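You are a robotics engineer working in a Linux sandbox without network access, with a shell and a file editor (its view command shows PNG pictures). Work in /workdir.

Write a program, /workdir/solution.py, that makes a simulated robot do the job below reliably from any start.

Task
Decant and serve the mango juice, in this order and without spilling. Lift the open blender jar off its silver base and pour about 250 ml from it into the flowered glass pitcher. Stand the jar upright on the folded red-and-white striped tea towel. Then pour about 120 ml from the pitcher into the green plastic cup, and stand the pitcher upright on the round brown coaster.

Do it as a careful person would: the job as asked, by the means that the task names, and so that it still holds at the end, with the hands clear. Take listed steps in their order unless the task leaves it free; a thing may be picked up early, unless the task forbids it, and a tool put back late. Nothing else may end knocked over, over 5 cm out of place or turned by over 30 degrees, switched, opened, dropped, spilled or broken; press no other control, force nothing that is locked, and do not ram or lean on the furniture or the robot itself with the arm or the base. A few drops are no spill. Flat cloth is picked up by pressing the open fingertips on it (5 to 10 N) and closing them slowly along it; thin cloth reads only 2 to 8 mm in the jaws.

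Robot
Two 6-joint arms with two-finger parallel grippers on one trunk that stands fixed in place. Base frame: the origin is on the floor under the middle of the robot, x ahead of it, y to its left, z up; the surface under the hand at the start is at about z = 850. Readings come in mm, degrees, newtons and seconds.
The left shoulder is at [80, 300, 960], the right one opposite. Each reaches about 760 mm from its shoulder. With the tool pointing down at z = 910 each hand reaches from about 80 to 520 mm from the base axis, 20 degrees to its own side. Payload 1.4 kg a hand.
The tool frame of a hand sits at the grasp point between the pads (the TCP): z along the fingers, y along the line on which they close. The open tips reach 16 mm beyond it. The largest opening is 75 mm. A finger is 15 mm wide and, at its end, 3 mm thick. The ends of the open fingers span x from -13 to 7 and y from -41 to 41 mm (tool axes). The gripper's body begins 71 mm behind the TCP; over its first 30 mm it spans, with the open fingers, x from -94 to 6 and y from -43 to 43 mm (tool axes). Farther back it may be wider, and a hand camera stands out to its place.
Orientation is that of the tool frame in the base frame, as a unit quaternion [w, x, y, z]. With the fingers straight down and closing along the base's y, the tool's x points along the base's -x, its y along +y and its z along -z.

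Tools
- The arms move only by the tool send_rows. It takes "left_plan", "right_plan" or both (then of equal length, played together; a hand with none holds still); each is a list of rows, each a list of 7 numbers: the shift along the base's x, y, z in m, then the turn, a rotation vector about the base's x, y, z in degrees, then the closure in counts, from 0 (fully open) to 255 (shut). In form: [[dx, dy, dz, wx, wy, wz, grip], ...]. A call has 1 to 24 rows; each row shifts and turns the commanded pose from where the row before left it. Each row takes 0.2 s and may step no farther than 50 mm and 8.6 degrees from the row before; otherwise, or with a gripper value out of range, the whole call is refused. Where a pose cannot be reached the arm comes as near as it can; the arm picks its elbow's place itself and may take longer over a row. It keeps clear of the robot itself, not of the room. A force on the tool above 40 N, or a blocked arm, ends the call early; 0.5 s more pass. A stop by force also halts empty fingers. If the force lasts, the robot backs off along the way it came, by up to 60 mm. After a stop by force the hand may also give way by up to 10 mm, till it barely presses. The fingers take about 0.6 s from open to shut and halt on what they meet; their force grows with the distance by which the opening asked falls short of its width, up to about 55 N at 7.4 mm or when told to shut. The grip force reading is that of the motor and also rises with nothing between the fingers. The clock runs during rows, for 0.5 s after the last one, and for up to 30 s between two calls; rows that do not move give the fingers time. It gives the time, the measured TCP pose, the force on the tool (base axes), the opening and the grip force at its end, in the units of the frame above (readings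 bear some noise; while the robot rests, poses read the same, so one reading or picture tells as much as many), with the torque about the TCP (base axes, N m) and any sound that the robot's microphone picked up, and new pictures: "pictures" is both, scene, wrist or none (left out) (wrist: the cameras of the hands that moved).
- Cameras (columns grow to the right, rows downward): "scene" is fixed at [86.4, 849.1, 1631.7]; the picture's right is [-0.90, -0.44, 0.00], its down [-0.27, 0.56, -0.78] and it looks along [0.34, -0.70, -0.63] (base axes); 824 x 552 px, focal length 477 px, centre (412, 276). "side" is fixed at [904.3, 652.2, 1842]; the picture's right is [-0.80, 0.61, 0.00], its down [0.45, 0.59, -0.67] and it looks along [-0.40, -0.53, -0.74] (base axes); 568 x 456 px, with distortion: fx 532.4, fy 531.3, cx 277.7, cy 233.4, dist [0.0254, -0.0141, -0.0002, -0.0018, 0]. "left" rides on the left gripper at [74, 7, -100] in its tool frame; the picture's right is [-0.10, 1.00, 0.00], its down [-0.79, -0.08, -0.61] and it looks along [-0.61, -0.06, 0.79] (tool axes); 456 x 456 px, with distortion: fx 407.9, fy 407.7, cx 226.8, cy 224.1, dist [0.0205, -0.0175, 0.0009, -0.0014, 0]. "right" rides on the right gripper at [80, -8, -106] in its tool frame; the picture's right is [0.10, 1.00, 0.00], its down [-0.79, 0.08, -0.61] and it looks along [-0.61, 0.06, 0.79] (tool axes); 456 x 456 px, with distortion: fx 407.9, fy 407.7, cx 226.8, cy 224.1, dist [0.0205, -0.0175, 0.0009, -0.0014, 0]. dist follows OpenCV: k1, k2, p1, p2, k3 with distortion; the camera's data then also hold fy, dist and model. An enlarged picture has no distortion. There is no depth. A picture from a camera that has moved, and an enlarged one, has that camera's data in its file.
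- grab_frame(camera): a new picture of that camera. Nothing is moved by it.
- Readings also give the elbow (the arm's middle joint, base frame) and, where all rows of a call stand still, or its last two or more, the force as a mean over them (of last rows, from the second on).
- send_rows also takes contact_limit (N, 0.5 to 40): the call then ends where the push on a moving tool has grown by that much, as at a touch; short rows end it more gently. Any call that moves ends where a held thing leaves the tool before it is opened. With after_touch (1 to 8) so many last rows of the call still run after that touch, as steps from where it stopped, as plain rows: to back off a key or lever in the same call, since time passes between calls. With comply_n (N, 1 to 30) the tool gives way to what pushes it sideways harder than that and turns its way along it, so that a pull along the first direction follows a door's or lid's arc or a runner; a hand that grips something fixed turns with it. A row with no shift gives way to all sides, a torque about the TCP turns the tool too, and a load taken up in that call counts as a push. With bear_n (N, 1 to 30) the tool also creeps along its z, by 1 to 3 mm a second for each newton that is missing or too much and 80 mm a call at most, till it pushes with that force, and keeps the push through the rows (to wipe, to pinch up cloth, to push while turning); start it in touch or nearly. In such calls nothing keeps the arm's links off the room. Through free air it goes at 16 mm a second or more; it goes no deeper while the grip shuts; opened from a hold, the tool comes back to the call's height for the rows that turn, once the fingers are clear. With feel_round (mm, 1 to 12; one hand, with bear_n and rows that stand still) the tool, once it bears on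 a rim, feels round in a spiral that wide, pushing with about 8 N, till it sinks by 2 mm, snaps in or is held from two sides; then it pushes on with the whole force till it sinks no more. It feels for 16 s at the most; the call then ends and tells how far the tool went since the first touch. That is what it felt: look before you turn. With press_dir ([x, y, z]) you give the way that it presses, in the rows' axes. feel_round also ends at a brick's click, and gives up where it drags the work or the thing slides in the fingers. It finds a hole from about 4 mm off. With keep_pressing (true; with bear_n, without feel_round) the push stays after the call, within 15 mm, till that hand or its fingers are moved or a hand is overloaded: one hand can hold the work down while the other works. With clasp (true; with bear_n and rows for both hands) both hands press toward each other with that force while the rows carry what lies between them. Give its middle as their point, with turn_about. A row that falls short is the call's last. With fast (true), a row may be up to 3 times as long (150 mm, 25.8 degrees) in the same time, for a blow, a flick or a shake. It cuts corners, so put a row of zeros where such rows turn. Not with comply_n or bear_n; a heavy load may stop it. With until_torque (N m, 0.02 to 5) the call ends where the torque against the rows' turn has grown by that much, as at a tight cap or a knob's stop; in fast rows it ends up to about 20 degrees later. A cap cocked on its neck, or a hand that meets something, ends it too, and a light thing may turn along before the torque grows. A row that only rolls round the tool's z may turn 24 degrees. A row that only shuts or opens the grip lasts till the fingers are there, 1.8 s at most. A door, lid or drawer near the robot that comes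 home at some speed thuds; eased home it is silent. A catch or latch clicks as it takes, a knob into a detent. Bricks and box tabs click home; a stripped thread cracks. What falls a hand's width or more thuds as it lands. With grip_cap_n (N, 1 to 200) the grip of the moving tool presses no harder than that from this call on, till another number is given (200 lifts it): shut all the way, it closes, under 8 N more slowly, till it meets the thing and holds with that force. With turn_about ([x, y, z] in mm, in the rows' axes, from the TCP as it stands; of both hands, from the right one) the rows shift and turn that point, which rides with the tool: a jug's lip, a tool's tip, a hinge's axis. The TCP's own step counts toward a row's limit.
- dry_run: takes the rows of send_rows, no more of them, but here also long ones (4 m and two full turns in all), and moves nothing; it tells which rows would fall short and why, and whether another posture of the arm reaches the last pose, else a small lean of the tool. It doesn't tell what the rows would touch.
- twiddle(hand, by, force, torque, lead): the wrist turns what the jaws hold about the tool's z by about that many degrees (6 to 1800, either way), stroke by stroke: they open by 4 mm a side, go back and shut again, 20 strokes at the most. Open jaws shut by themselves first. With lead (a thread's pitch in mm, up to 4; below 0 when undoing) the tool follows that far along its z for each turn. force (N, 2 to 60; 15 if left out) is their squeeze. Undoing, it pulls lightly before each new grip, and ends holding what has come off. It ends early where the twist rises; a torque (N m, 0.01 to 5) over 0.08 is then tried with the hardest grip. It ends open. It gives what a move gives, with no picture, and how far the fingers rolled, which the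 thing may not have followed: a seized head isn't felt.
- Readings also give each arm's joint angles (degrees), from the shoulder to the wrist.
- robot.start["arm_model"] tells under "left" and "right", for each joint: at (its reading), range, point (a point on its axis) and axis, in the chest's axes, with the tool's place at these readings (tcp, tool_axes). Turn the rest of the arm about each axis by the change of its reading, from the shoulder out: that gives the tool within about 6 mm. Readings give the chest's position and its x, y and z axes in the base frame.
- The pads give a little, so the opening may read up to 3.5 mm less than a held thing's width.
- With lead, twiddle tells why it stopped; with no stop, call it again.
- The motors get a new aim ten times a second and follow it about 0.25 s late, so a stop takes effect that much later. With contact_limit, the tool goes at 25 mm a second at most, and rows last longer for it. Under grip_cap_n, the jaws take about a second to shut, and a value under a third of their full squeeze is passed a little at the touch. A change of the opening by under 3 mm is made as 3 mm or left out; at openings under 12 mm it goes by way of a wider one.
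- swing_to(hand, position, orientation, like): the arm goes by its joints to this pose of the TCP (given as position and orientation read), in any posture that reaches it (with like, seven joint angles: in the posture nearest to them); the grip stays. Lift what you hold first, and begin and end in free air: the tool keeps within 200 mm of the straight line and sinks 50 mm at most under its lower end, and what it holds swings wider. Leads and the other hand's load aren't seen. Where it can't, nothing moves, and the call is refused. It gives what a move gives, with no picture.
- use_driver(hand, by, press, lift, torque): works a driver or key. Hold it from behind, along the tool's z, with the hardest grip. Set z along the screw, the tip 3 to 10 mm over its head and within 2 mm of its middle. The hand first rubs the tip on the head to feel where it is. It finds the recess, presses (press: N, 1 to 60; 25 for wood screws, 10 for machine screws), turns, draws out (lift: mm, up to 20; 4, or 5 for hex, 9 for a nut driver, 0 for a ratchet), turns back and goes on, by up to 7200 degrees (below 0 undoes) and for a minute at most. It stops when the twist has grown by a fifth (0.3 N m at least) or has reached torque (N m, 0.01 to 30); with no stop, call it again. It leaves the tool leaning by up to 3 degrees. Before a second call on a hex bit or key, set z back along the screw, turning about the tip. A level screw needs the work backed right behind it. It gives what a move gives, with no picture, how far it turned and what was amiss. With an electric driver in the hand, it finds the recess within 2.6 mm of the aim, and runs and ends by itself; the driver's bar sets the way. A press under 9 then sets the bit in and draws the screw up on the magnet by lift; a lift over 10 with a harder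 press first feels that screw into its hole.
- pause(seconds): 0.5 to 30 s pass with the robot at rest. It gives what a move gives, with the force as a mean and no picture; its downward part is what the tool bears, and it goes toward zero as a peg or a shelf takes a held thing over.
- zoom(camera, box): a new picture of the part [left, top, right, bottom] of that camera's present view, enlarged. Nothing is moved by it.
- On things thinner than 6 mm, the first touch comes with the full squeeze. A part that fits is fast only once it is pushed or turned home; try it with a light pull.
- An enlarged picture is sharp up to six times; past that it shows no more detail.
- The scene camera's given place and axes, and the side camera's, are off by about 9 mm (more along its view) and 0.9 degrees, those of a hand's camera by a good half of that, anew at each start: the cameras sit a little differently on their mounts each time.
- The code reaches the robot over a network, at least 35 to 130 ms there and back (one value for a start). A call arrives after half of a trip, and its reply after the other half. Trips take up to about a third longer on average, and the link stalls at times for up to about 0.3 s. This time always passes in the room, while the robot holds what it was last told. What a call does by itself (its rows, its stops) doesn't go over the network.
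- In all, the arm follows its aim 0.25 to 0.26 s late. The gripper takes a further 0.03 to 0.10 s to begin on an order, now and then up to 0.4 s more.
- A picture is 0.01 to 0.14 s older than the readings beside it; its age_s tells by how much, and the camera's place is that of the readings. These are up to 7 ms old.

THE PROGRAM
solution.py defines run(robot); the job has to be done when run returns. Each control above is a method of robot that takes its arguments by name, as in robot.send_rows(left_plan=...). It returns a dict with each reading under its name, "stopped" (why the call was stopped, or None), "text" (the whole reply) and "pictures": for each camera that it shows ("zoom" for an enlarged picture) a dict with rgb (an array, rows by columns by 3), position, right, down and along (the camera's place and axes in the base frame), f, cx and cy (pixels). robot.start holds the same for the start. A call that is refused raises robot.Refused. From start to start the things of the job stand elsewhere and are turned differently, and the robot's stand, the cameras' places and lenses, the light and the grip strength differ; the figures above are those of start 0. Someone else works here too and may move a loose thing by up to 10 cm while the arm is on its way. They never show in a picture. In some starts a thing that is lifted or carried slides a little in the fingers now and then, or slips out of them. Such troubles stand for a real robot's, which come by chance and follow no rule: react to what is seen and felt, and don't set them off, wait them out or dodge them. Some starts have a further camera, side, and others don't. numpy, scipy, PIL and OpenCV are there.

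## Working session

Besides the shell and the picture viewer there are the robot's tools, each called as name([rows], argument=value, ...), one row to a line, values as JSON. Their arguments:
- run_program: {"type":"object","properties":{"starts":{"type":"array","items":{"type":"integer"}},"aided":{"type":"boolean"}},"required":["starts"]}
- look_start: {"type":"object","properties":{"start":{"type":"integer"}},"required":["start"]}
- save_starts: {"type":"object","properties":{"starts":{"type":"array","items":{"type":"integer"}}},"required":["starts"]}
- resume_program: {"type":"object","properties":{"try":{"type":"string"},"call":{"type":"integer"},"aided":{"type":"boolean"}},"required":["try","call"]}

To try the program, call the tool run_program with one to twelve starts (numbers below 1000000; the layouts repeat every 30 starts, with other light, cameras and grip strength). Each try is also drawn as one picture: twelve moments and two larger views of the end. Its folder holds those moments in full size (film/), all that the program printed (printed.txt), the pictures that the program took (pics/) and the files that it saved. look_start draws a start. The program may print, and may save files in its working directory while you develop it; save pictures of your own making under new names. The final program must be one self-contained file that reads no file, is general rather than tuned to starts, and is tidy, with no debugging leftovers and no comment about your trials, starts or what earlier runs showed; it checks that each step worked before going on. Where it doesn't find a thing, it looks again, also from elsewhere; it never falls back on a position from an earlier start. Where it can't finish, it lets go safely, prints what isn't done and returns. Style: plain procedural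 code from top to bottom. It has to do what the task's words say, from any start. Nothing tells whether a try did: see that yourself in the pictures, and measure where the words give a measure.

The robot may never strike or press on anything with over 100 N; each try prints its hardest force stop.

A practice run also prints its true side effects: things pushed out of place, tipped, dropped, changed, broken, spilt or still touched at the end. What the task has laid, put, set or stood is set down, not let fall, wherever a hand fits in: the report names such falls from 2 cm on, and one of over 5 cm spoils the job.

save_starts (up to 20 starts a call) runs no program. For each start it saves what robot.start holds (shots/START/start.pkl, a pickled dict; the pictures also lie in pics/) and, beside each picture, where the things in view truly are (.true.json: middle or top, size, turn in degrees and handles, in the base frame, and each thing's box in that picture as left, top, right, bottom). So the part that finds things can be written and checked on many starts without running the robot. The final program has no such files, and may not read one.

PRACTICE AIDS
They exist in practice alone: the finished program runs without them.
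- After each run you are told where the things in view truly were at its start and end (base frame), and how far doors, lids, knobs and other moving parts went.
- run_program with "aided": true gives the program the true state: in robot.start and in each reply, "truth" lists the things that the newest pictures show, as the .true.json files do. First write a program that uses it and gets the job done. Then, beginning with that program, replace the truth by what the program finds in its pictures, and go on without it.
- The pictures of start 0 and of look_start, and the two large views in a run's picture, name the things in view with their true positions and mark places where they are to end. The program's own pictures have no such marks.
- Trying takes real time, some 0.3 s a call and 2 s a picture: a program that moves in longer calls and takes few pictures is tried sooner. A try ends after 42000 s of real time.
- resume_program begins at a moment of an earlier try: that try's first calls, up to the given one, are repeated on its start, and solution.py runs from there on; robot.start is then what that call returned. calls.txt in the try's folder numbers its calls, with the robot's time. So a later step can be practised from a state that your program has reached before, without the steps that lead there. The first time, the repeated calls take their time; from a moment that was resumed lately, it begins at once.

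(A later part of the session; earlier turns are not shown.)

```bash
cd /workdir && cat src/g_see.py src/g_tell.py
```

```text
# ---------------------------------------------------------------- the outlines of the things

# The outer profile (radius, z) of each round thing.
PROFILE = {
    "jar": [(50.6, 6), (50.5, 36), (51.4, 48), (55.8, 78), (59.8, 167), (62.8, 225)],
    "pitcher": [(69, 16), (69.7, 26), (67.6, 40), (56.7, 92), (47.1, 137), (42.7, 167), (43.7, 187), (48.6, 205)],
    "cup": [(27.7, 0), (36.5, 98)],
    "glass": [(33, 3), (34, 123)],
}
# Circles (radius, z, radius of the rounding, side from which the far half shows or 0 for both).
CIRCLES = {
    "jar": [(62.5, 232, 0, 0), (49.6, 35.5, 0, -1), (49.7, 0, 0, -1)],
    "pitcher": [(57.2, 11.2, 11.2, -1), (45.2, 140.7, 0, 0), (50.2, 213.6, 2.2, 0), (50.2, 213.6, -2.2, 0)],
    "cup": [(35.9, 100, 0, 1), (28.2, 0, 0, -1)],
    "glass": [(34, 125, 0, 0), (33, 0, 0, 0)],
    "coaster": [(50, 6, 0, 0)],
}
SPOUT = {"jar": (5, 0.87), "pitcher": (8.7, 0.73)}
# Handles: the middle line (x, z), and the section's half thickness, half width and corner radius.
HANDLE = {
    "jar": [(x, z, thick, 10.6, 2.3) for x, z, thick in [
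        (58, 72.7, 5.5), (80, 73.6, 5.5), (91.3, 79, 6.2), (99.2, 90, 6.8), (104.1, 117, 6.6), (106.5, 157, 6.6),
        (107.2, 192, 6.6), (106, 207.7, 6.6), (98.8, 217.6, 6.7), (86.6, 224, 6.6), (68, 224.7, 5.3)]],
    "pitcher": [(x, z, r, r, r) for x, z, r in [
        (85.8, 86, 6), (88.5, 118, 6.9), (90.2, 152, 8), (88.3, 171, 8.8), (82.3, 183, 9.1), (70, 189, 9.4), (48, 189, 10)]],
}
TOWEL = np.array([(79, 79, 8), (-79, 79, 8), (-79, -79, 8), (79, -79, 8), (79, 79, 8)])
STEP = 4.0          # between the points of an outline


def along(corners, axes=3):
    """Evenly spaced points on a broken line and its direction; further columns are interpolated."""
    corners = np.asarray(corners, float)
    way = np.r_[0, np.cumsum(size(np.diff(corners[:, :axes], axis=0)))]
    at = np.linspace(0, way[-1], int(way[-1] / STEP) + 2)
    points = np.stack([np.interp(at, way, c) for c in corners.T], -1)
    return (points[1:] + points[:-1]) / 2, unit(np.diff(points[:, :axes], axis=0))


def circle(r, z, spout):
    """Points and directions round a thing; near the top they take in the spout."""
    points = ring(r, z, int(2 * np.pi * r / STEP))
    if spout and z > 200:
        out, begin = spout
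        points[:, 0] -= out * np.clip((-points[:, 0] / r - begin) / (1 - begin), 0, 1) ** 2
    return points, unit(np.roll(points, -1, 0) - np.roll(points, 1, 0))


def outline(name, eye):
    """The edges of a thing as seen from eyes (..., 3) in its frame: points, directions, visible."""
    eye, parts, (name, *body_only) = eye[..., None, :], [], name.split()
    far, bearing = size(eye[..., :2]), np.arctan2(eye[..., 1], eye[..., 0])
    if name in PROFILE:
        (r, z), (dr, dz) = (a.T for a in along(PROFILE[name]))
        cosine = (r + (eye[..., 2] - z) * dr / dz) / far
        for side in (1, -1):
            a = bearing + side * np.arccos(np.clip(cosine, -1, 1))
            out = np.stack([np.cos(a), np.sin(a), 0 * a], -1)
            parts.append((out * r[:, None] + z[:, None] * UP, out * dr[:, None] + dz[:, None] * UP, abs(cosine) < 0.9))
    for r, z, rounding, open_side in CIRCLES.get(name, []):
        points, ahead = (a[::2] if abs(rounding) > 1 and z > 200 else a for a in circle(r, z, None if body_only else SPOUT.get(name)))
        near = (unit(points[:, :2]) * unit(eye[..., :2] - points[:, :2])).sum(-1) > 0.1
        seen = near | (open_side * (eye[..., 2] - z) >= 0) & (rounding < 5)
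        parts.append((points + rounding * unit(np.cross(ahead, eye - points)), ahead, seen))
    if name in HANDLE and not body_only:
        line, ahead = along(np.insert(HANDLE[name], 1, 0, 1))
        points, (thick, wide, corner) = line[:, :3], line.T[3:, :, None]
        across, aside = ahead[:, ::-1] * [1, 0, -1], unit(np.cross(ahead, points - eye))
        reach = (corner * aside + (thick - corner) * np.tanh(8 * (aside * across).sum(-1))[..., None] * across
                 + (wide - corner) * np.tanh(8 * aside[..., 1:2]) * [0, 1, 0])
        ray = unit(eye - points)
        flat = unit(ray[..., :2])
        behind = (abs(points[:, 0] * flat[..., 1]) < 45) & (flat[..., 0] < 0) & (name == "pitcher")
        seen = (abs((ray * ahead).sum(-1)) < 0.93) & ~behind
        parts += [(points + side * reach, ahead, seen) for side in (1, -1)]
    if name == "towel":
        points, ahead = along(TOWEL)
        near = (np.cross(ahead, UP) * unit(eye - points)).sum(-1)
        parts.append((points - 6 * np.tanh(4 * near)[..., None] * UP, ahead, True))
    if name == "fingers":
        parts += [(*along(edge), True) for side in (1, -1) for edge in finger_edges(side, 75)]
    return joined(parts, eye.shape[:-2])


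def joined(parts, lead):
    return [np.concatenate([np.broadcast_to(part[k], lead + part[0].shape[-2:][:2 - k // 2]) for part in parts], len(lead))
            for k in range(3)]


def drawn(view, name, T):
    """The outline for poses T in the camera's frame: points, pixels, angles of the normals, visible."""
    points, ahead, seen = outline(name, place(inv(T)))
    pixels, onward = (project(view, carry(T, points + k * ahead)) for k in (0, 0.5))
    points = carry(T, points)
    step = onward - pixels
    seen = seen & (points[..., 2] > 30) & (pixels > 2).all(-1) & (pixels < view["size"] - 2).all(-1)
    seen &= size(step) * points[..., 2] > 0.15 * view["f"]
    return points, pixels, np.arctan2(step[..., 0], -step[..., 1]), seen


# ---------------------------------------------------------------- edges and colours in a picture

BINS = 12           # directions of edges
SHIFT = 12          # cells by which each trial outline is slid about
SLIDES = np.stack(grid(*[np.arange(-SHIFT, SHIFT + 1)] * 2)[::-1], -1)
# Hue and its range, least and most saturation, least brightness, and the gaps to close.
COLOUR = {
    "jar": (35, 10, 0.35, 1, 0.4, 2),
    "cup": (126, 22, 0.25, 1, 0.08, 2),
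    "coaster": (31, 9, 0.27, 0.65, 0.35, 3),
    "towel": (0, 16, 0.2, 1, 0.1, 11),
}


def edge_keys(pixels, angles, weight):
    return np.concatenate([pixels, weight * np.stack([np.cos(2 * angles), np.sin(2 * angles)], -1)], -1)


def find_edges(image):
    """Pixels and normal angles of a picture's edges, down to the faint ones of glass."""
    image = np.atleast_3d(cv2.GaussianBlur(image.astype(np.float32), (0, 0), 1.3))
    gx, gy = np.atleast_3d(cv2.Sobel(image, -1, 1, 0), cv2.Sobel(image, -1, 0, 1))
    xx, yy, xy = (gx * gx).sum(-1), (gy * gy).sum(-1), (gx * gy).sum(-1)
    angle, strength = 0.5 * np.arctan2(2 * xy, xx - yy), np.sqrt(np.hypot(xx - yy, 2 * xy))
    y, x = np.indices(angle.shape, np.float32)
    c, s = np.cos(angle), np.sin(angle)
    ahead, back, *beside = (cv2.remap(strength, x + k * c, y + k * s, cv2.INTER_LINEAR) for k in (1, -1, 3, -3))
    grain = max(np.percentile(strength[::3, ::3], 25), 1.5)
    keep = (strength > ahead) & (strength >= back) & (strength - 0.7 * np.minimum(*beside) > 2.6 * grain)
    _, label, stats, _ = cv2.connectedComponentsWithStats(keep.astype(np.uint8))
    keep &= stats[label, cv2.CC_STAT_AREA] >= 9
    peak = (ahead - back)[keep] / (2 * (2 * strength - ahead - back)[keep])
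    return np.stack([x[keep] + peak * c[keep], y[keep] + peak * s[keep]], -1) + 0.5, angle[keep]


def white_of(rgb):
    """The colour that a camera gives to the white counter and walls."""
    pixels = rgb[::3, ::3].reshape(-1, 3).astype(float)
    pixels = pixels[(pixels.min(1) > 0.72 * pixels.max(1)) & (pixels.max(1) < 250)]
    return np.median(pixels[pixels.sum(1) >= np.median(pixels.sum(1))], 0)


def disc(radius):
    return cv2.getStructuringElement(cv2.MORPH_ELLIPSE, (2 * max(int(radius), 1) + 1,) * 2)


def coloured(view, name, scale):
    """A mask of the patches of a thing's colour, for scale pixels to a millimetre."""
    hue, hue_range, palest, deepest, darkest, gaps = COLOUR[name]
    balanced = (view["rgb"] / S["lens"][view["camera"]]["white"]).astype(np.float32)
    h, s, v = cv2.split(cv2.cvtColor(cv2.GaussianBlur(balanced, (0, 0), 1.2), cv2.COLOR_RGB2HSV))
    mask = (abs((h - hue + 180) % 360 - 180) < hue_range) & (s > palest) & (s < deepest) & (v > darkest)
    mask = cv2.morphologyEx(mask.astype(np.uint8), cv2.MORPH_CLOSE, disc(gaps * scale))
    mask = cv2.morphologyEx(mask, cv2.MORPH_OPEN, disc(4 * scale))
    if name == "towel":
        for patch in cv2.findContours(mask, cv2.RETR_EXTERNAL, cv2.CHAIN_APPROX_SIMPLE)[0]:
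            cv2.fillConvexPoly(mask, cv2.convexHull(patch), 1)
    return mask


def covered_in(view, name, depth):
    """A mask of where the arms and the opaque things hide a thing at this depth."""
    camera = view["camera"]
    covered = np.zeros(view["size"][::-1], np.uint8)
    if name != "fingers":
        centres, radii = blockers(camera, name)
        centres = carry(inv(located(camera + " camera")), centres)
        for centre, radius in zip(centres, 0.9 * radii):
            if 10 < centre[2] < depth + 20 and size(centre[:2]) < 2.5 * centre[2]:
                cv2.circle(covered, project(view, centre).astype(int).tolist(), int(radius * view["f"] / centre[2]), 1, -1)
        if camera in HANDS:
            covered |= cv2.dilate(own_fingers(view, camera, view["widths"][camera]), disc(view["f"] / 100))
    return covered > 0


def prepared(view, name, depth):
    """A view with the edges that serve to fit a thing at this depth."""
    covered = covered_in(view, name, depth)
    if name in ("towel", "coaster"):
        pixels, angles = find_edges(255 * coloured(view, name, view["f"] / depth))
    else:
        pixels, angles = view["all edges"] = view.get("all edges") or find_edges(view["rgb"])
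    free = ~covered[tuple(pixels.astype(int).T[::-1])]
    return dict(view, covered=covered, edges=(pixels[free], angles[free]))


def evidence(view, cell):
    """Maps, with cells of so many pixels, of how much an edge of each direction stands out."""
    pixels, angles = view["edges"]
    w, h = (view["size"] / cell).astype(int) + 1
    hits = np.zeros((h, w, BINS), np.float32)
    x, y = (pixels / cell).astype(int).T
    for side in (-0.6, 0, 0.6):
        hits[y, x, np.round(angles * BINS / np.pi + side).astype(int) % BINS] = 1
    near, around = cv2.GaussianBlur(hits, (0, 0), 1.0), cv2.blur(hits, (21, 21))
    maps = np.log(0.35 + 0.65 * near / (around + 0.015))
    maps[cv2.resize(view["covered"].astype(np.uint8), (w, h), interpolation=cv2.INTER_NEAREST) > 0] = 0
    return np.ascontiguousarray(np.moveaxis(maps, -1, 0))


def cells_of(pixels, angles, cell):
    x, y = (pixels / cell).astype(int).T
    return np.round(angles * BINS / np.pi).astype(int) % BINS, y, x


# ---------------------------------------------------------------- fitting an outline to a picture

TRUST = 0.2         # neighbouring points of an outline tell much the same


def slopes(view, T, points, angles):
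    """How many pixels each point moves along its normal as the pose T is nudged."""
    normal = np.stack([np.cos(angles), np.sin(angles)], -1)
    g = np.c_[normal, -(normal * points[:, :2]).sum(-1) / points[:, 2]] * view["f"] / points[:, 2:]
    return np.c_[g, np.radians(np.cross(points - place(T), g))]


def slid(view, name, poses, cell):
    """For the outline at each pose, its support at each of the SLIDES."""
    maps = np.pad(evidence(view, cell), ((0, 0), (SHIFT, SHIFT), (SHIFT, SHIFT)))
    windows = np.lib.stride_tricks.sliding_window_view(maps, (2 * SHIFT + 1,) * 2, (1, 2))
    scores = []
    for pixels, angles, seen in zip(*drawn(view, name, poses)[1:]):
        scores.append(windows[cells_of(pixels[seen][::2], angles[seen][::2], cell)].sum(0).ravel())
    return 2 * TRUST * np.array(scores)


def search(view, name, T, cov, scale):
    """The likeliest few nudges of T: outlines drawn at random from cov, each slid over the edges."""
    points, _, angles, seen = drawn(view, name, T)
    if seen.sum() > 30:
        points, angles = points[seen], angles[seen]
    cell, root = max(2.0 * scale, 1.5), np.linalg.cholesky(cov)
    B = slopes(view, T, np.stack([points.mean(0)] * 2), np.array([0, np.pi / 2])) @ root / cell
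    back = np.linalg.pinv(B).T
    bending = slopes(view, T, points, angles) @ root @ (np.eye(6) - B.T @ back) / cell / np.sqrt(len(points))
    trials = np.maximum(np.r_[np.linalg.svd(bending, compute_uv=False) * 1.5, np.linalg.svd(B, compute_uv=False) / 5], 1)
    draws = S["random"].normal(size=(int(min(16 * trials.prod(), 700)), 6)) * 1.1
    draws[0] = 0
    drift = draws @ B.T
    draws -= (drift * np.minimum(1, 0.6 * SHIFT / np.maximum(size(drift), 1e-6))[:, None]) @ back
    scores = slid(view, name, nudge(T, draws @ root.T), cell)
    scores -= 0.5 * ((draws[:, None] + SLIDES @ back) ** 2).sum(-1)
    found = ((draws + SLIDES[scores.argmax(1)] @ back) @ root.T)[np.argsort(-scores.max(1))]
    marks = project(view, carry(nudge(T, found) @ inv(T), points[::10]))
    best, apart = [], np.ones(len(found), bool)
    while len(best) < 4 and apart.any():
        best.append(np.argmax(apart))
        apart &= size(marks - marks[best[-1]]).mean(-1) > 2 * cell
    return found[best]


def refine(view, name, T, cov, scale, d, tree):
    """Pull the outline of the pose nudge(T, d) onto the edges."""
    for reach in scale * np.array([4, 3, 3, 2, 2, 1.5, 1.2, 1]):
        points, pixels, angles, seen = drawn(view, name, nudge(T, d))
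        seen[seen] = ~view["covered"][tuple(pixels[seen].astype(int).T[::-1])]
        points, pixels, angles = points[seen], pixels[seen], angles[seen]
        distance, nearest = tree.query(edge_keys(pixels, angles, 5 * scale))
        off = ((view["edges"][0][nearest] - pixels) * np.stack([np.cos(angles), np.sin(angles)], -1)).sum(-1)
        weight = np.exp(-0.25 * (distance / (reach + scale)) ** 2 - 0.15 * (off / reach) ** 2)
        weight *= np.sqrt(TRUST) / max(reach / 2, scale)
        J = slopes(view, nudge(T, d), points, angles) * weight[:, None]
        rhs = off * weight + J @ d
        d = np.linalg.solve(J.T @ J + inv(cov), J.T @ rhs)
    return dict(d=d, J=J, rhs=rhs, pixels=pixels, angles=angles)


def match(view, name, T, cov):
    """The best fit round the pose T in the camera's frame: its score, nudge d and equations J d = rhs."""
    points, _, _, seen = drawn(view, name, T)
    scale = view["f"] / np.median(points[seen, 2] if seen.any() else np.maximum(points[:, 2], 200))
    fits = [dict(score=0.0, share=0.0, points=0)]
    if len(view["edges"][1]) > 20:
        fine = max(scale, 1.0) * (2 if name.startswith("towel") else 1)     # cloth keeps no exact shape
        tree, maps = cKDTree(edge_keys(*view["edges"], 5 * fine)), evidence(view, fine)
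        fits = [refine(view, name, T, cov, fine, d, tree) for d in search(view, name, T, cov, scale)]
        for fit in fits:
            support = maps[cells_of(fit["pixels"], fit["angles"], fine)]
            fit.update(score=TRUST * support.sum() - 0.5 * fit["d"] @ inv(cov) @ fit["d"],
                       share=(support > 0).sum() / max(len(support), 20), points=len(support))
    return max(fits, key=lambda fit: fit["score"])


# ---------------------------------------------------------------- finding and following the things

SEEN, SURE = 4.0, 10.0      # scores of a fit near the expected place, and of one away from it
MODEL_ERROR = spread(0.7, 0.35)
SLIDE = ([12, 3, 12], [4, 9, 4])        # how far a vessel may shift and turn in the jaws, in the tool's axes
# Farther, it swings about the jaws' closing line and about the handle; the doubt round each such pose.
SWINGS = np.array([(-26, 0), (-13, 0), (0, 0), (13, 0), (26, 0), (14, 14), (22, 21), (28, 38), (36, 55), (38, 72)])
SWING = ([10, 4, 10], [9, 6, 5])
WORKTOP = np.array([[280, -800], [860, 700]])       # where things are looked for


def fit_to(view, name, shape, more=0.0):
    """Fit a shape where a thing is believed to be, with more doubt about that."""
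    T, H = seen_from(view["camera"] + " camera", name)
    middle = carry(T, [[0, 0, HEIGHT.get(shape.split()[0], 0) / 2]])[0]
    noise = MODEL_ERROR * (16 if shape.startswith("towel") else 1)
    if view["old"] and view["camera"] in HANDS:         # the joints' offsets were not quite the same then
        noise = noise + H[:, block(view["camera"])] * (0.3 * OFFSET_SPREAD) ** 2 @ H[:, block(view["camera"])].T
    cov = H @ S["cov"] @ H.T + H[:, block(name)] @ (more * np.ones((6, 6))) @ H[:, block(name)].T + noise
    if middle[2] < 50 or (not np.any(more) and drawn(view, shape, T)[3].sum() < 15):
        return dict(score=0.0, share=0.0, points=0)
    return dict(match(prepared(view, shape.split()[0], middle[2]), shape, T, cov), H=H, noise=noise)


def take_fit(fit):
    """Update what is known by a fit if that is good enough; gives its score, else 0."""
    if fit["score"] < SEEN or fit["points"] < 15:
        return 0.0
    Q, R = np.linalg.qr(fit["J"])
    correct(R @ fit["H"], Q.T @ fit["rhs"], np.eye(6) + R @ fit["noise"] @ R.T)
    return fit["score"]


def check_fingers(hand):
    """Learn from its open fingers how a hand's camera sits on its mount."""
    fit = fit_to(snap(hand), hand, "fingers")
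    if fit["share"] > 0.6:
        take_fit(fit)


def on_plane(view, pixels, z):
    """Where the rays through the pixels meet the height z."""
    C = located(view["camera"] + " camera")
    rays = np.c_[(pixels - [view["cx"], view["cy"]]) / view["f"], np.ones(len(pixels))] @ C[:3, :3].T
    return place(C) + rays * (z - C[2, 3]) / np.minimum(rays[:, 2:], -0.01)


def leads(view, name, area, foot):
    """Places in the area where a picture suggests a thing, by its colour or else by its outline."""
    C = located(view["camera"] + " camera")
    spots = np.stack(grid(*[np.arange(low, high, 30.0) for low, high in area.T], [foot]), -1)
    middle = HEIGHT[name] * (0.23 if name == "jar" else 0.5)
    local = carry(inv(C), spots + middle * UP)
    pixels = project(view, local)
    keep = (local[:, 2] > 150) & (pixels > 0).all(-1) & (pixels < view["size"]).all(-1)
    if not keep.any():
        return []
    depth = np.median(local[keep, 2])
    scale = view["f"] / depth
    if name in COLOUR:
        _, _, stats, centres = cv2.connectedComponentsWithStats(coloured(view, name, scale))
        areas = stats[1:, cv2.CC_STAT_AREA] / scale ** 2
        pixels = centres[1:][np.argsort(-areas)[:np.count_nonzero(areas > 900)]]
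    else:
        cell = max(2.5 * scale, 1.5)
        scores = slid(prepared(view, name, depth), name + " body", inv(C) @ upright(spots[keep], 0), cell)
        order = np.argsort(-scores.max(1))[:np.count_nonzero(scores.max(1) > 3)]
        pixels = (pixels[keep] + cell * SLIDES[scores.argmax(1)])[order]
    places = []
    for point in on_plane(view, pixels, foot + middle) - middle * UP:
        inside = (point[:2] > area[0]).all() and (point[:2] < area[1]).all()
        if inside and all(size(point - other) > 40 for other in places):
            places.append(point)
    return places[:6 if name != "pitcher" else 2]


def through(views):
    """Go through earlier pictures, each with the arms as they were then."""
    now = S["read"]
    for view in views:
        S["read"], view["old"] = view["read"], view["read"] is not now
        yield view
    S["read"] = now


def candidates(name, views, area, foot):
    """Each (score, place) at which the pictures show a thing of this kind, the best first."""
    sightings, groups = [], []
    for view in through(views):
        for point in leads(view, name, area, foot):
            believe("trial", upright(point, 0), standing_spread(15, 25 if name == "towel" else 1))
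            fit = fit_to(view, "trial", name + " body")
            if fit["score"] > SEEN:
                dx = S["cov"] @ fit["H"].T @ np.linalg.solve(fit["H"] @ S["cov"] @ fit["H"].T + fit["noise"], fit["d"])
                sightings.append((fit["score"], *place(located("trial", dx))))
    sightings = np.array(sorted(sightings, reverse=True)).reshape(-1, 4)
    while len(sightings):
        near = size(sightings[:, 1:] - sightings[0, 1:]) < 50
        scores = sightings[near, 0]
        groups.append((scores.max() + 0.5 * (scores - SEEN).sum(), np.average(sightings[near, 1:], 0, scores)))
        sightings = sightings[~near]
    return sorted(groups, key=lambda group: -group[0])


def unsettle(camera):
    """Doubt where a camera is."""
    if camera in HANDS:
        doubt(camera, np.diag((0.3 * OFFSET_SPREAD) ** 2))
    else:
        doubt(camera + " camera", spread(5, 0.45))


def pin(name, point, views):
    """Take a thing to stand near a point, and refine that by the pictures, the clearest first."""
    believe(name, upright(point, 0), standing_spread(18, 25 if name == "towel" else 1))
    S["found"] += [] if name in S["found"] else [name]
    shape = name.split()[0] + " body"
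    alone = np.array([fit_to(view, name, shape)["score"] for view in through(views)])
    order = np.argsort(-alone)[:np.count_nonzero(alone > 0)]
    for view, score in zip(through([views[k] for k in order]), alone[order]):
        fit = fit_to(view, name, shape)
        if score > 1.4 * SURE and fit["score"] < score - 8:         # this camera disagrees with the others
            unsettle(view["camera"])
            fit = fit_to(view, name, shape)
        take_fit(fit)


def find_handle(name, views, expected=None):
    """Turn a standing vessel to where the pictures show its handle; tells whether that is clear."""
    yaws = np.arange(0, 360, 3.0)
    votes = np.zeros(len(yaws))
    if expected is not None:
        votes += SURE * (np.cos(np.radians(yaws + yaw_of(located(name)) - expected)) > 0.97)
    for view in through(views):
        T = seen_from(view["camera"] + " camera", name)[0]
        if drawn(view, name, T)[3].sum() > 100:
            depth = carry(T, [100 * UP])[0, 2]
            scores = slid(prepared(view, name, depth), name, T @ turn("z", yaws), max(1.5 * view["f"] / depth, 1.2))
            votes += scores[:, size(SLIDES) < 1.5].max(1)
    best = yaws[np.argmax(votes)]
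    S["pose"][name] = S["pose"][name] @ turn("z", best)
    doubt(name, standing_spread(1, 6))
    for view in through(views):
        take_fit(fit_to(view, name, name))
    return votes.max() - votes[abs((yaws - best + 180) % 360 - 180) > 25].max() > SURE


def find_again(name, views):
    """Look for a standing thing round the place where it was; tells whether it is there."""
    before = located(name)
    found = candidates(name, views, place(before)[:2] + np.array([[-150], [150]]), before[2, 3])
    if not found or found[0][0] < 1.4 * SURE:
        return False
    pin(name, found[0][1], views)
    if name in HANDLE:
        find_handle(name, views, yaw_of(before))
    return True


def find_in_jaws(name, views, least):
    """Look for a held vessel that has swung far round in the jaws; tells whether it scores the least there."""
    grasp, (tipped, turned) = S[S["parent"][name]]["grasp"], SWINGS.T
    poses = (shift(8 + 0.1 * turned, 0, 0.3 * turned) @ turn("y", tipped)
             @ turn("x", turned * np.sign(grasp[1, 2])) @ inv(grasp))
    before, scores = S["pose"][name], []
    for pose in poses:
        S["pose"][name] = pose
        scores.append([fit_to(view, name, name, grip_spread(name, *SWING))["score"] for view in views])
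    totals = np.maximum(scores, 0).sum(-1)
    S["pose"][name] = poses[np.argmax(totals)] if totals.max() > least else before
    if totals.max() > least:
        doubt(name, grip_spread(name, *SWING))
        for k in np.argsort(scores[np.argmax(totals)])[::-1]:
            take_fit(fit_to(views[k], name, name))
    return totals.max() > least


def recognised(name, views):
    """Follow a thing in the pictures, also if it has slid in the jaws or has been moved."""
    held, scores = S["parent"][name], []
    for view in views:
        fit = fit_to(view, name, name)
        if fit["share"] < 0.8 or fit["score"] < SURE:
            more = grip_spread(name, *SLIDE) if held else standing_spread(50, 20)
            other = fit_to(view, name, name, more)
            if held and other["score"] > max(fit["score"] + 3, SEEN if view["camera"] == held else SURE):
                doubt(name, more)
                fit = other
            elif not held and other["score"] > max(fit["score"] + 6, SURE) and find_again(name, views):
                return True
        scores.append(max(fit["score"], -SURE) if held else fit["score"])
        take_fit(fit)
    if held:
        return sum(scores) > SURE or find_in_jaws(name, views, max(sum(scores), 0) + SURE) or sum(scores) > SEEN
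    return max(scores) > SEEN or find_again(name, views)


def look(cameras, *names):
    """Take a picture of the things with each camera; gives those of them that were seen."""
    views = pictures(cameras, *names)
    return [name for name in names if views and recognised(name, views)]


# ---------------------------------------------------------------- measuring the juice

# For each vessel: the colour channel that red is held against, and a clear step of that tint.
TINT = {"jar": (2, 0.2), "pitcher": (2, 0.04), "cup": (1, 0.2)}
# Circles (radius, z): the cup is seen into through its mouth, the pitcher under its refracting neck.
WINDOW = {"cup": (34, 100), "pitcher": (48, 139)}
LEVEL_ERROR = {"jar": 1.2, "pitcher": 0.8, "cup": 1.2}
CLEAR = 0.3


def level_in(view, name):
    """The height of the juice's edge on a vessel's far wall, how clear it is, and the lowest height in view."""
    T = seen_from(view["camera"] + " camera", name)[0]
    eye, up = place(inv(T)), unit(located(name)[2, :3])
    levels = np.arange(INSIDE[name][0][1], 0.8 * HEIGHT[name], 0.25)[:, None]
    a = np.arctan2(-eye[1], -eye[0]) + np.radians(np.linspace(-55, 55, 45))
    out, z = np.stack([np.cos(a), np.sin(a), 0 * a], -1), levels + 0 * a
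    for _ in range(2):
        z = levels - inner_radius(name, np.maximum(z, levels[0])) * (out @ up) / up[2]
    wall = out * inner_radius(name, np.maximum(z, levels[0]))[..., None] + z[..., None] * UP
    pixels = (project(view, carry(T, wall)) - 0.5).astype(np.float32)
    rgb = cv2.GaussianBlur(view["rgb"].astype(np.float32), (0, 0), 1) / S["lens"][view["camera"]]["white"]
    other, step = TINT[name]
    tint = (rgb[..., 0] - rgb[..., other]) / (rgb[..., 0] + rgb[..., other] + 0.05)
    tint[covered_in(view, name, size(eye))] = np.nan
    tint = cv2.remap(tint.astype(np.float32), pixels, None, cv2.INTER_LINEAR, borderValue=np.nan)
    if name in WINDOW:
        r, top = WINDOW[name]
        crossing = wall + (eye - wall) * (top - wall[..., 2:]) / np.maximum(eye[2] - wall[..., 2:], 1)
        tint[((size(crossing[..., :2]) < r) & (eye[2] > top)) != (name == "cup")] = np.nan
    drop = cv2.filter2D(tint, -1, np.r_[np.ones(8), 0, -np.ones(8)][:, None] / 8)
    count = np.isfinite(drop).sum(1)
    clear = np.nansum(np.tanh(drop / step), 1) / np.maximum(count, 16)
    clear[count < 8] = 0
    k = np.argmax(clear)
    near = slice(max(k - 8, 0), k + 9)
    weight = np.maximum(clear[near] - 0.6 * clear[k], 1e-9)
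    return np.average(levels[near, 0], weights=weight), clear[k], levels[np.argmax(np.r_[count[:-1], 12] >= 12), 0]


def juice_in(name, views):
    """The juice in a vessel, as (volume, error) from each picture that shows its level."""
    found = []
    for view in through(views):
        ray = unit(place(located(view["camera"] + " camera") - located(name)))
        level, clear, lowest = level_in(view, name)
        if clear > CLEAR and level > lowest + 1:
            error = (LEVEL_ERROR[name] / np.sqrt(1 - ray[2] ** 2)) / min(2 * clear, 1)
            found.append((volume_under(name, level), volume_under(name, level + error) - volume_under(name, level)))
    return found
```

```bash
cd /workdir && cat src/h_task.py
```

```text
# ---------------------------------------------------------------- looking round

def rest_pose(hand):
    return shift(290, 430 * HANDS[hand], 1230) @ pointing(15 * HANDS[hand], 35)


def rest(hand):
    if size(place(located(hand) - rest_pose(hand))) > 40:
        travel(hand, rest_pose(hand))


def raise_arms():
    """Lift both hands straight up out of the things, then draw them back."""
    for hand in HANDS:
        check_fingers(hand)
        x, y, z = place(located(hand))
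        pitches, path = np.arange(90, 15, -5), []
        for height in np.linspace(z + 40, COUNTER + 290, 6):
            tools = shift(x, y, height) @ pointing(0, pitches)
            wanted = np.interp(height, [COUNTER + 130, COUNTER + 290], [90, 45])
            fit = np.minimum(joint_room(hand, joints_for(hand, tools)), 4) - np.abs(pitches - wanted) / 50
            path.append(tools[np.argmax(fit)])
        slide(hand, np.array(path + [rest_pose(hand)]), pace=1.4)
        check_fingers(hand)


def move_to_look(hand, points, elevation, distance, balls, avoid=None):
    """Bring an empty hand's camera to where it sees the points; tells whether it could."""
    avoid = together(other_arm(hand), avoid) if avoid else other_arm(hand)
    for tool in viewpoints(hand, points, elevation, distance, balls, avoid):
        try:
            path = route(hand, joints_for(hand, tool))
        except GiveUp:
            continue
        S[hand]["opening"] = 75.0
        go(hand, path)
        return True
    return False


def free_hands(name):
    """The empty hands, the one nearest to a thing first."""
    hands = [hand for hand in HANDS if not S[hand]["holds"]]
    return sorted(hands, key=lambda hand: -HANDS[hand] * place(located(name))[1])


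def close_look(hand, name, elevation):
    """Pictures of a standing thing from a hand that is brought near it, and from the fixed cameras."""
    move_to_look(hand, outline_of(name), elevation, 350, blockers(hand, name))
    return pictures(fixed_cameras() + [hand], name)


def inspect(name, first=None):
    """Make sure where a standing thing is, from one place after another."""
    hands = sorted(free_hands(name), key=lambda hand: hand != first)
    for elevation in (20 if name == "jar" else 35, 55):
        for hand in hands:
            if recognised(name, close_look(hand, name, elevation)):
                return hand
            rest(hand)
    raise GiveUp(f"cannot see the {name}")


def sweep(bands, elevation):
    """Pictures of the counter's front and of its back from each hand, for these distances to its side."""
    views = []
    for hand, side in HANDS.items():
        for xs, zs, rise in (([360, 520, 680], [30], elevation), ([720, 820], [160, 340], elevation - 35)):
            for y in bands:
                points = np.stack(grid(xs, side * y + np.array([-150, 0, 150]), COUNTER + np.array(zs)), -1)
                if move_to_look(hand, points, rise, 490, blockers(hand)):
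                    views.append(snap(hand))
            bands = bands[::-1]
        rest(hand)
    return views


def find_things(views):
    """Find those things of the job that are not known yet; tells whether all are known then."""
    names = ("cup", "jar", "pitcher", "coaster", "towel")
    for name in names:
        found = [] if name in S["found"] else candidates(name, views, WORKTOP, COUNTER + JAR_SEAT * (name == "jar"))
        if found and found[0][0] > 1.4 * SURE:
            pin(name, found[0][1], views)
    return len(S["found"]) == len(names)


def survey():
    """Find the things of the job and the tumblers that stand among them."""
    tiles = [np.stack(grid([340, 820], [y - 190, y + 190], [COUNTER, COUNTER + 230]), -1) for y in (-560, -190, 190, 540)]
    views = [view for camera in fixed_cameras() for tile in tiles if (view := snap(camera, tile, 10))]
    for bands, elevation in (([400, 120], 50), ([600, 260, -40], 65), ([500, 180], 38)):
        views += sweep(bands, elevation)
        if find_things(views):
            break
    else:
        raise GiveUp("cannot find all the things; found: " + ", ".join(S["found"]))
    S["found"].append("blender")
    believe("blender", shift(z=-JAR_SEAT) @ located("jar"), standing_spread(5, 1))
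    for name in ("jar", "pitcher"):
        close = []
        for elevation, hand in [(elevation, hand) for elevation in (25, 50) for hand in free_hands(name)]:
            close += close_look(hand, name, elevation)
            rest(hand)
            if find_handle(name, close):
                break
        else:
            raise GiveUp(f"cannot see the handle of the {name}")
        views += close
        if name == "jar":
            weigh_jar(close)
    believe("blender", shift(z=-JAR_SEAT) @ located("jar"), standing_spread(5, 1))
    hand = free_hands("cup")[0]
    move_to_look(hand, outline_of("cup") + [110, 0, 0], 45, 420, blockers(hand))
    views.append(snap(hand))
    rest(hand)
    for k, (score, point) in enumerate(candidates("glass", views, WORKTOP, COUNTER)):
        if score > 7 and gap(point[None] + 60 * UP, 0.0, standing()) > 25:
            pin(f"glass {k}", point, views)
    S["clutter"] = SURVEYED


def weigh_jar(views):
    """Tell from the pictures how much juice the jar holds; it must be enough for the job."""
    found = [(volume, error) for volume, error in juice_in("jar", views) if volume > JAR_POUR]
    if found:
        volumes, errors = np.array(found).T
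        usual = abs(volumes - np.median(volumes)) <= np.median(abs(volumes - np.median(volumes))) + 20
        S["juice"]["jar"] = np.average(volumes[usual], weights=errors[usual] ** -2)


def moved(name, before, mm=20.0):
    off = between(before, located(name))
    return size(off[:3]) > mm or (name in HANDLE and size(off[3:]) > 0.6 * mm)


def slid_by(hand, grasp):
    """The degrees by which a held vessel has turned in the jaws since it was held at this grasp."""
    return size(between(holding(hand)[1], grasp)[3:])


def approach(hand, T, name):
    """Travel to the pose T by a standing thing; False if that moves on the way, or what is held slides."""
    before, (vessel, held) = located(name), holding(hand)
    path = route(hand, joints_for(hand, T))
    far = np.flatnonzero(size(place(tool_at(hand, path) - T)) > 130)
    if len(far) > 4:
        go(hand, path[:far[-1] + 1])
        look(fixed_cameras() + list(HANDS), name, *[vessel] * bool(vessel))
        if moved(name, before) or (vessel and slid_by(hand, held) > SLID):
            return False
        path = path[far[-1] + 1:]
    go(hand, path)
    return True


# ---------------------------------------------------------------- taking and leaving a vessel

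JAW_GAP = 42.0      # the opening for going round a handle or a rim
SLID = 9.0          # a turn in the jaws after which the way is planned anew
ASKEW = {"jar": 22.0, "pitcher": 14.0}      # and one after which the vessel is gripped anew before pouring
STANDS_ON = {"jar": "towel", "pitcher": "coaster"}
OFF_CENTRE = {"towel": 35.0, "coaster": 22.0}       # how far from the middle it may stand


def reach_grasp(hand, name, grasp):
    """Guide the open jaws round a grasp by the hand's camera; False if the vessel is not there."""
    planned, way = located(name), way_in(grasp)
    S[hand]["opening"] = 75.0
    if not approach(hand, planned @ way[0], name):
        return False
    check = 2 if by_rim(grasp) else 0       # from higher up, the hand's camera sees too little of a rim
    for step, stop in enumerate((0, 0, 2, 4)):
        if stop == 2:
            set_jaws(hand, JAW_GAP)
        slide(hand, located(name) @ way[max(stop - 1, 0):stop + 1], pace=0.45)
        settle(hand)
        seen = look([hand] + fixed_cameras() * (step == 0 or by_rim(grasp)), name)
        if (step == check and not seen) or moved(name, planned, 35):
            slide(hand, planned @ way[stop::-1], pace=0.5)
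            return False
    slide(hand, located(name) @ grasp, pace=0.3)
    settle(hand)
    return True


def draw_off(hand, grasp):
    """Open the jaws and take them back from a grasp."""
    relax(hand)
    S[hand].update(holds=None, load=NO_LOAD, options={"grip_cap_n": 200})
    set_jaws(hand, JAW_GAP)
    slide(hand, located(hand) @ inv(grasp) @ way_out(grasp), pace=0.45)


def check_hold(hand):
    """See how the vessel sits in the hand, if need be from close by with the other one."""
    name, other = S[hand]["holds"], OTHER[hand]
    if look([hand] + fixed_cameras() + [other], name):
        return
    for elevation in (20, 50):
        move_to_look(other, outline_of(name), elevation, 480, blockers(other, name))
        seen = look([other, hand] + fixed_cameras(), name)
        rest(other)
        if seen:
            return
    raise GiveUp(f"cannot see the {name} in the hand")


def grip_and_lift(hand, name, grasp, height):
    """Shut the jaws, take over the vessel's weight bit by bit and raise it; False if they hold nothing."""
    arm = S[hand]
    set_jaws(hand, 0.0)
    if not 1.5 < arm["width"] < 24:
        draw_off(hand, grasp)
        return False
    relax(hand)
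    arm.update(holds=name, gripped=arm["width"], grasp=grasp, taken=located(name))
    hang(name, hand)
    doubt(name, grip_spread(name, 3, 2))
    look([hand], name)
    for share in (0.35, 0.6, 0.8, 1):
        slide(hand, shift(z=1.5) @ aimed(hand), load=share * load_of(name, holding(hand)[1]), rows=4)
    slide(hand, shift(z=height - 3) @ aimed(hand), pace=0.2)
    doubt(name, grip_spread(name, 3, 2))
    check_hold(hand)
    return True


def let_go(hand, spot, grasp):
    """Lower the held vessel till the spot bears it, right it if it leans, and draw the open hand off."""
    arm = S[hand]
    name, load = arm["holds"], arm["load"]
    down = upright(spot, yaw_of(located(hand) @ inv(grasp)))
    slide(hand, shift(z=-6) @ down @ grasp, pace=0.15)
    for share in (0.65, 0.3, 0):
        follow(hand, arm["aim"], load=share * load, rows=4)
    if foot_height(name) > spot[2] + 25:
        slide(hand, shift(z=50) @ down @ grasp, pace=0.15, load=load)
        raise Stopped(f"the {name} does not come down on its place")
    if tilt_of(located(name)) > 10:
        grasp, arm["options"] = arm["grasp"], {"grip_cap_n": 12}
        slide(hand, down @ grasp, pace=0.15)
        S["pose"][name] = inv(grasp)
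    T = located(name)
    believe(name, upright([*place(T)[:2], spot[2]], yaw_of(T)), standing_spread(10, 8) + spread([0, 0, 2], 0))
    draw_off(hand, grasp)


def regain(name):
    """After a slip, take the hand away and find the vessel; it must have stayed upright."""
    hand = S["parent"][name]
    T, taken = located(name), S[hand]["taken"]
    z = taken[2, 3] if size(place(T - taken)[:2]) < 60 else COUNTER + 5
    believe(name, upright([*place(T)[:2], z], yaw_of(T)), spread([12, 12, 4], [2, 2, 8]))
    draw_off(hand, S[hand]["grasp"])
    inspect(name, hand)


def shift_pitcher(options, keep_clear):
    """Take the pitcher by its rim, and turn and shift it just over the counter."""
    hand, grasp, goal = choose_shift(options, keep_clear)
    rest(OTHER[hand])
    if reach_grasp(hand, "pitcher", grasp):
        start = located("pitcher")
        if grip_and_lift(hand, "pitcher", grasp, 14):
            slide(hand, shift(z=16) @ blend(start, goal, 6) @ holding(hand)[1], pace=0.5)
            check_hold(hand)
            let_go(hand, place(goal), holding(hand)[1])
    inspect("pitcher", hand)


def ready_pitcher(into):
    """See to it that the pitcher's handle can be reached and that it leaves room for the jar."""
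    options, keep_clear = serving_options("pitcher", into, "coaster"), None
    if on_blender():
        hand, grasp, _ = choose_grasp("jar", serving_options("jar", "pitcher", "towel"), ["pitcher"])
        keep_clear = swept(hand, located("jar") @ way_in(grasp))
    for wanted in (5.5, 4, 3, TIGHT) if keep_clear else (TIGHT, TIGHT, 0):
        beside = gap(*keep_clear, {"pitcher": located("pitcher")}) / 2.5 if keep_clear else ROOMY
        if min(choose_grasp("pitcher", options)[2], beside) >= wanted:
            return
        shift_pitcher(options, keep_clear)


def look_round():
    """Check by the fixed cameras where the loose things stand."""
    for name in ("pitcher", "cup", "coaster", "towel"):
        if not S["parent"][name] and size(place(located(name) - located("jar"))[:2]) > 50:
            look(fixed_cameras(), name)


def pick_up(name, into, onto):
    """Take a vessel by its handle and lift it a little."""
    for _ in range(5):
        look_round()
        ready_pitcher(into if name == "pitcher" else "cup")
        hand, grasp, free = choose_grasp(name, serving_options(name, into, onto))
        if free < -3:
            raise GiveUp(f"the handle of the {name} is out of reach")
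        rest(OTHER[hand])
        before = located(name)
        if inspect(name, hand) != hand or moved(name, before):
            rest(OTHER[hand])
            hand, grasp, _ = choose_grasp(name, serving_options(name, into, onto))
        if reach_grasp(hand, name, grasp) and grip_and_lift(hand, name, grasp, FIRST_LIFT):
            return
    raise GiveUp(f"could not grip the {name}")


def raise_clear(hand):
    """Bring the held vessel up to the height at which it is carried."""
    rise = CARRY_HEIGHT - place(located(S[hand]["holds"]))[2]
    if rise > 40:
        slide(hand, shift(z=rise) @ aimed(hand), pace=0.45)
        check_hold(hand)


def standing_grasp(hand, spot):
    """The yaw for standing a vessel down, and how far it must lean for the arm to have room."""
    name, held = holding(hand)
    around = standing(*FLAT)
    for share in np.linspace(0, 1, 9):
        free = stand_room(hand, name, eased(held, S[hand]["grasp"], share), spot, around)
        if free.max() > 3:
            break
    return best_yaw(free, yaw_of(located(name))), share


def stand(name, onto):
    """Stand the held vessel upright on the middle of a flat thing; tells whether it is there."""
    hand = S["parent"][name]
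    watcher, before, held = OTHER[hand], located(onto), holding(hand)[1]
    rest(watcher)
    yaw, share = standing_grasp(hand, top_of(onto))
    grasp = eased(held, S[hand]["grasp"], share)
    column = shift(z=np.array([0, 70, CARRY_HEIGHT - top_of(onto)[2]])) @ upright(top_of(onto), yaw)
    if not approach(hand, column[-1] @ grasp, onto):
        return False
    points = np.concatenate([carry(shift(z=30) @ column[0], skin(name)), outline_of(onto)])
    move_to_look(watcher, points, 25, 400, blockers(watcher, name), swept(hand, column @ grasp, name, held))
    cameras = [hand, watcher] + fixed_cameras()
    seen = look(cameras, onto, name)
    if onto not in seen:
        inspect(onto)
        rest(watcher)
    if name not in seen:
        check_hold(hand)
    for height in (50, 16, 0):
        if moved(onto, before) or slid_by(hand, held) > SLID:
            return False
        grasp = eased(holding(hand)[1], S[hand]["grasp"], share)
        if height:
            slide(hand, shift(z=height) @ upright(top_of(onto), yaw) @ grasp, pace=0.5)
            settle(hand, 2.5)
            look(cameras, name, onto)
    let_go(hand, top_of(onto), grasp)
    if name not in look(cameras, name, onto):
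        inspect(name)
    rest(watcher)
    rest(hand)
    return size(place(located(name) - located(onto))[:2]) < OFF_CENTRE[onto]


def free_spot(hand):
    """A place for the held vessel: where it stood, else near the counter's front, else where it is to end."""
    (name, held), planned = holding(hand), S[hand]["grasp"]
    front = min(place(located(thing))[0] for thing in ("cup", "coaster", "towel"))
    spots = [np.array([x, HANDS[hand] * y, COUNTER]) for x in (front + 25, front + 70) for y in range(-100, 500, 60)]
    spots += [place(S[hand]["taken"])] * bool(S[hand]["taken"][2, 3] < COUNTER + 30)
    scores = [min(gap(spot[None], 60.0, standing()) / 2.5, 6) - size(spot - place(located(name))) / 200 for spot in spots]
    spots, scores = spots + [top_of(STANDS_ON[name])], scores + [1.0]
    for k, spot in enumerate(spots):
        free = stand_room(hand, name, eased(held, planned, 0.5), spot, standing(*FLAT)).max()
        scores[k] += 3 * min(free - 4, 0)
    return spots[np.argmax(scores)]


def put_aside(hand):
    """Stand the held vessel on a free place."""
    name, held = holding(hand)
    spot = free_spot(hand)
    yaw, share = standing_grasp(hand, spot)
    grasp = eased(held, S[hand]["grasp"], share)
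    if size(place(located(hand) - upright(spot, yaw) @ grasp)) > 70:
        raise_clear(hand)
        travel(hand, upright([*spot[:2], CARRY_HEIGHT], yaw) @ grasp)
    slide(hand, upright(spot + 20 * UP, yaw) @ grasp, pace=0.5)
    settle(hand, 2.5)
    look([hand] + fixed_cameras(), name)
    let_go(hand, spot, eased(holding(hand)[1], S[hand]["grasp"], share))


# ---------------------------------------------------------------- pouring
#
# The juice is poured in a few short tilts.  After each, the vessel keeps what its shape holds at
# that tilt and some more, which is learnt from the level that the juice has reached.

HELD_BACK = {"jar": (22.0, 18.0), "pitcher": (64.0, 15.0)}      # that extra, and its doubt
FIRST_SHARE, ENOUGH = 0.72, 0.94        # of the amount: the aim of the first tilt, and what will do


def tilt_to(hand, mouth, yaw, tilt, pace):
    """Tilt the held vessel along its path over a mouth."""
    name, held = holding(hand)
    now = tilt_of(aimed(hand) @ inv(held))
    tilts = np.linspace(now, tilt, 2 + int(abs(tilt - now) / 10))[1:]
    slide(hand, pour_tools(name, mouth, yaw, tilts, held, S[hand]["grasp"]), pace=pace, load=load_of(name, held, tilt))


def juice_view(name):
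    """Points of a vessel that a camera should see to read the juice's level, and a good elevation and distance."""
    points = carry(located(name), ring(30, 100, 60) if name == "cup" else ring(60, 22, 60))
    return np.concatenate([outline_of(name), points]), *((62, 340) if name == "cup" else (22, 420))


def watch_pour(hand, into, yaw, tilts):
    """Place the free hand's camera to see the lip, the mouth under it and the juice."""
    name, held = holding(hand)
    poses = pouring(name, top_of(into), yaw, tilts)
    lip = carry(poses[-1], skin(name)[skin(name)[:, 2] > 150])
    balls = together(blockers(*HANDS, name, into), screen_of(name, poses[0]),
                     arm_balls(hand, joints_for(hand, poses[0] @ held)))
    tools = pour_tools(name, top_of(into), yaw, np.arange(0, tilts[-1] + 15, 12), held, S[hand]["grasp"])
    points, elevation, distance = juice_view(into)
    move_to_look(OTHER[hand], np.concatenate([lip, points]), elevation, distance, balls, swept(hand, tools, name, held))


def take_level(name, into, vessel, cameras):
    """Correct what is thought to have been poured by the level in either vessel; tells whether that shows."""
    juice = S["juice"]
    views = [view for view in pictures(cameras, vessel, margin=20) if take_fit(fit_to(view, vessel, vessel))]
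    found = juice_in(vessel, views)
    if vessel == name:
        found = [(juice[name] + juice[into] - volume, error + 4) for volume, error in found]
    found = [(volume, error) for volume, error in found if (volume - juice[into]) ** 2 < 16 * (S["doubt"] + error ** 2)]
    for volume, error in found:
        gain = S["doubt"] / (S["doubt"] + error ** 2)
        more = gain * (volume - juice[into])
        juice[name], juice[into] = juice[name] - more, juice[into] + more
        S["held back"], S["doubt"] = S["held back"] - more, (1 - gain) * S["doubt"]
    return bool(found)


def seek_level(name, into):
    """Look for the level from elsewhere: in the vessel that got the juice, else in the one that gave it."""
    hand = OTHER[S["parent"][name]]
    for vessel in (into, name):
        move_to_look(hand, *juice_view(vessel), blockers(hand, vessel))
        if take_level(name, into, vessel, [hand] + fixed_cameras()):
            break


def pour_once(hand, into, yaw, amount):
    """One tilt that should pour the amount, and back to where nothing runs."""
    name, juice, mouth, width = S[hand]["holds"], S["juice"], top_of(into), S[hand]["width"]
    tilt = min(tilt_keeping(name, juice[name] - amount - S["held back"]), POUR_PATH[name][-1, 0])
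    back = tilt_keeping(name, juice[name] - amount) - 22
    tilt_to(hand, mouth, yaw, tilt - 9, 0.6)
    if abs(S[hand]["width"] - width) < 0.6:         # else the vessel has shifted in the jaws
        lag = np.clip(tilt - 9 - tilt_of(located(name)), -1.5, 1.5)
        tilt_to(hand, mouth, yaw, tilt + lag + 0.5, 0.2)
        wait(1.2)
    flown = max(juice[name] - kept_at(name, tilt_of(located(name))) - S["held back"], 0)
    juice[name], juice[into] = juice[name] - flown, juice[into] + flown
    S["doubt"] += (0.04 * juice[into] + 3) ** 2
    tilt_to(hand, mouth, yaw, back, 0.6)
    wait(1.5)


def pour(name, into, amount):
    """Tilt the held vessel over another until that has got the amount; False if it had to break off."""
    hand, juice = S["parent"][name], S["juice"]
    held, planned, before = holding(hand)[1], S[hand]["grasp"], located(into)
    cameras = [hand, OTHER[hand]] + fixed_cameras()
    rest(OTHER[hand])
    yaw = best_yaw(pour_room(hand, name, held, planned, top_of(into), standing(*FLAT)), yaw_of(located(name)))
    if not approach(hand, pour_tools(name, top_of(into), yaw, 0.0, held, planned), into):
        return False
    onset = tilt_keeping(name, juice[name])
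    watch_pour(hand, into, yaw, np.array([onset - 18, onset + 12]))
    seen, mouth, measured, tilts = look(cameras, into, name), None, True, [0.55 * onset, onset - 18]
    try:
        for _ in range(10):
            steady = len(seen) == 2 and not moved(into, before, 30) and slid_by(hand, held) < SLID
            if not (steady and measured) or juice[into] > ENOUGH * amount:
                break
            mouth = top_of(into)
            if tilts:
                tilt_to(hand, mouth, yaw, tilts.pop(0), 0.6)
                settle(hand, 3)
                seen = look(cameras, into, name)
            else:
                pour_once(hand, into, yaw, min(amount - juice[into], FIRST_SHARE * amount))
                seen = look(cameras, into, name)
                measured = take_level(name, into, into, cameras[1:])
        else:
            raise GiveUp(f"the {name} gives no more juice")
    finally:
        if mouth is not None and S[hand]["width"] > 0.4 * S[hand]["gripped"]:
            tilt_to(hand, mouth, yaw, 0.0, 0.7)
    check_hold(hand)
    if into not in seen:
        inspect(into)
    if not measured:
        seek_level(name, into)
    return juice[into] > ENOUGH * amount


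# ---------------------------------------------------------------- the job

STEPS = ["pour from the jar into the pitcher", "stand the jar on the towel",
         "pour from the pitcher into the cup", "stand the pitcher on the coaster"]


def serve(name, into, onto, amount):
    """Pour from a vessel and stand it down; a step that something gets in the way of is begun anew."""
    S["held back"], S["doubt"] = HELD_BACK[name][0], HELD_BACK[name][1] ** 2
    poured, stops, regrips = False, 0, 0
    for _ in range(24):
        hand = next((hand for hand in HANDS if S[hand]["holds"]), None)
        try:
            if not hand:
                pick_up(name, None if poured else into, onto)
            elif by_rim(S[hand]["grasp"]):
                put_aside(hand)
            elif not poured and slid_by(hand, S[hand]["grasp"]) > ASKEW[name] and regrips < 3:
                regrips += 1
                put_aside(hand)
            elif place(located(name))[2] < CARRY_HEIGHT - 40:
                raise_clear(hand)
            elif not poured:
                poured = pour(name, into, amount)
                S["done"] += int(poured)
            elif stand(name, onto):
                S["done"] += 1
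                return
        except Slipped:
            regain(next(S[hand]["holds"] for hand in HANDS if S[hand]["holds"]))
        except Stopped:
            stops += 1
            if stops > 3:
                raise
    raise GiveUp(f"too many troubles with the {name}")


def wind_up():
    """Stand down whatever is still held, and take the hands away."""
    for hand in sorted(HANDS, key=lambda hand: bool(S[hand]["holds"])):
        try:
            if S[hand]["holds"]:
                put_aside(hand)
            rest(hand)
        except (GiveUp, S["robot"].Refused) as why:
            print(f"The {hand} arm stays where it is: {why}.")


def run(robot):
    begin(robot)
    try:
        raise_arms()
        survey()
        serve("jar", "pitcher", "towel", JAR_POUR)
        serve("pitcher", "cup", "coaster", CUP_POUR)
    except (GiveUp, robot.Refused) as why:
        print(f"Stopped: {why}. Not done: {'; '.join(STEPS[S['done']:])}.")
        wind_up()
```

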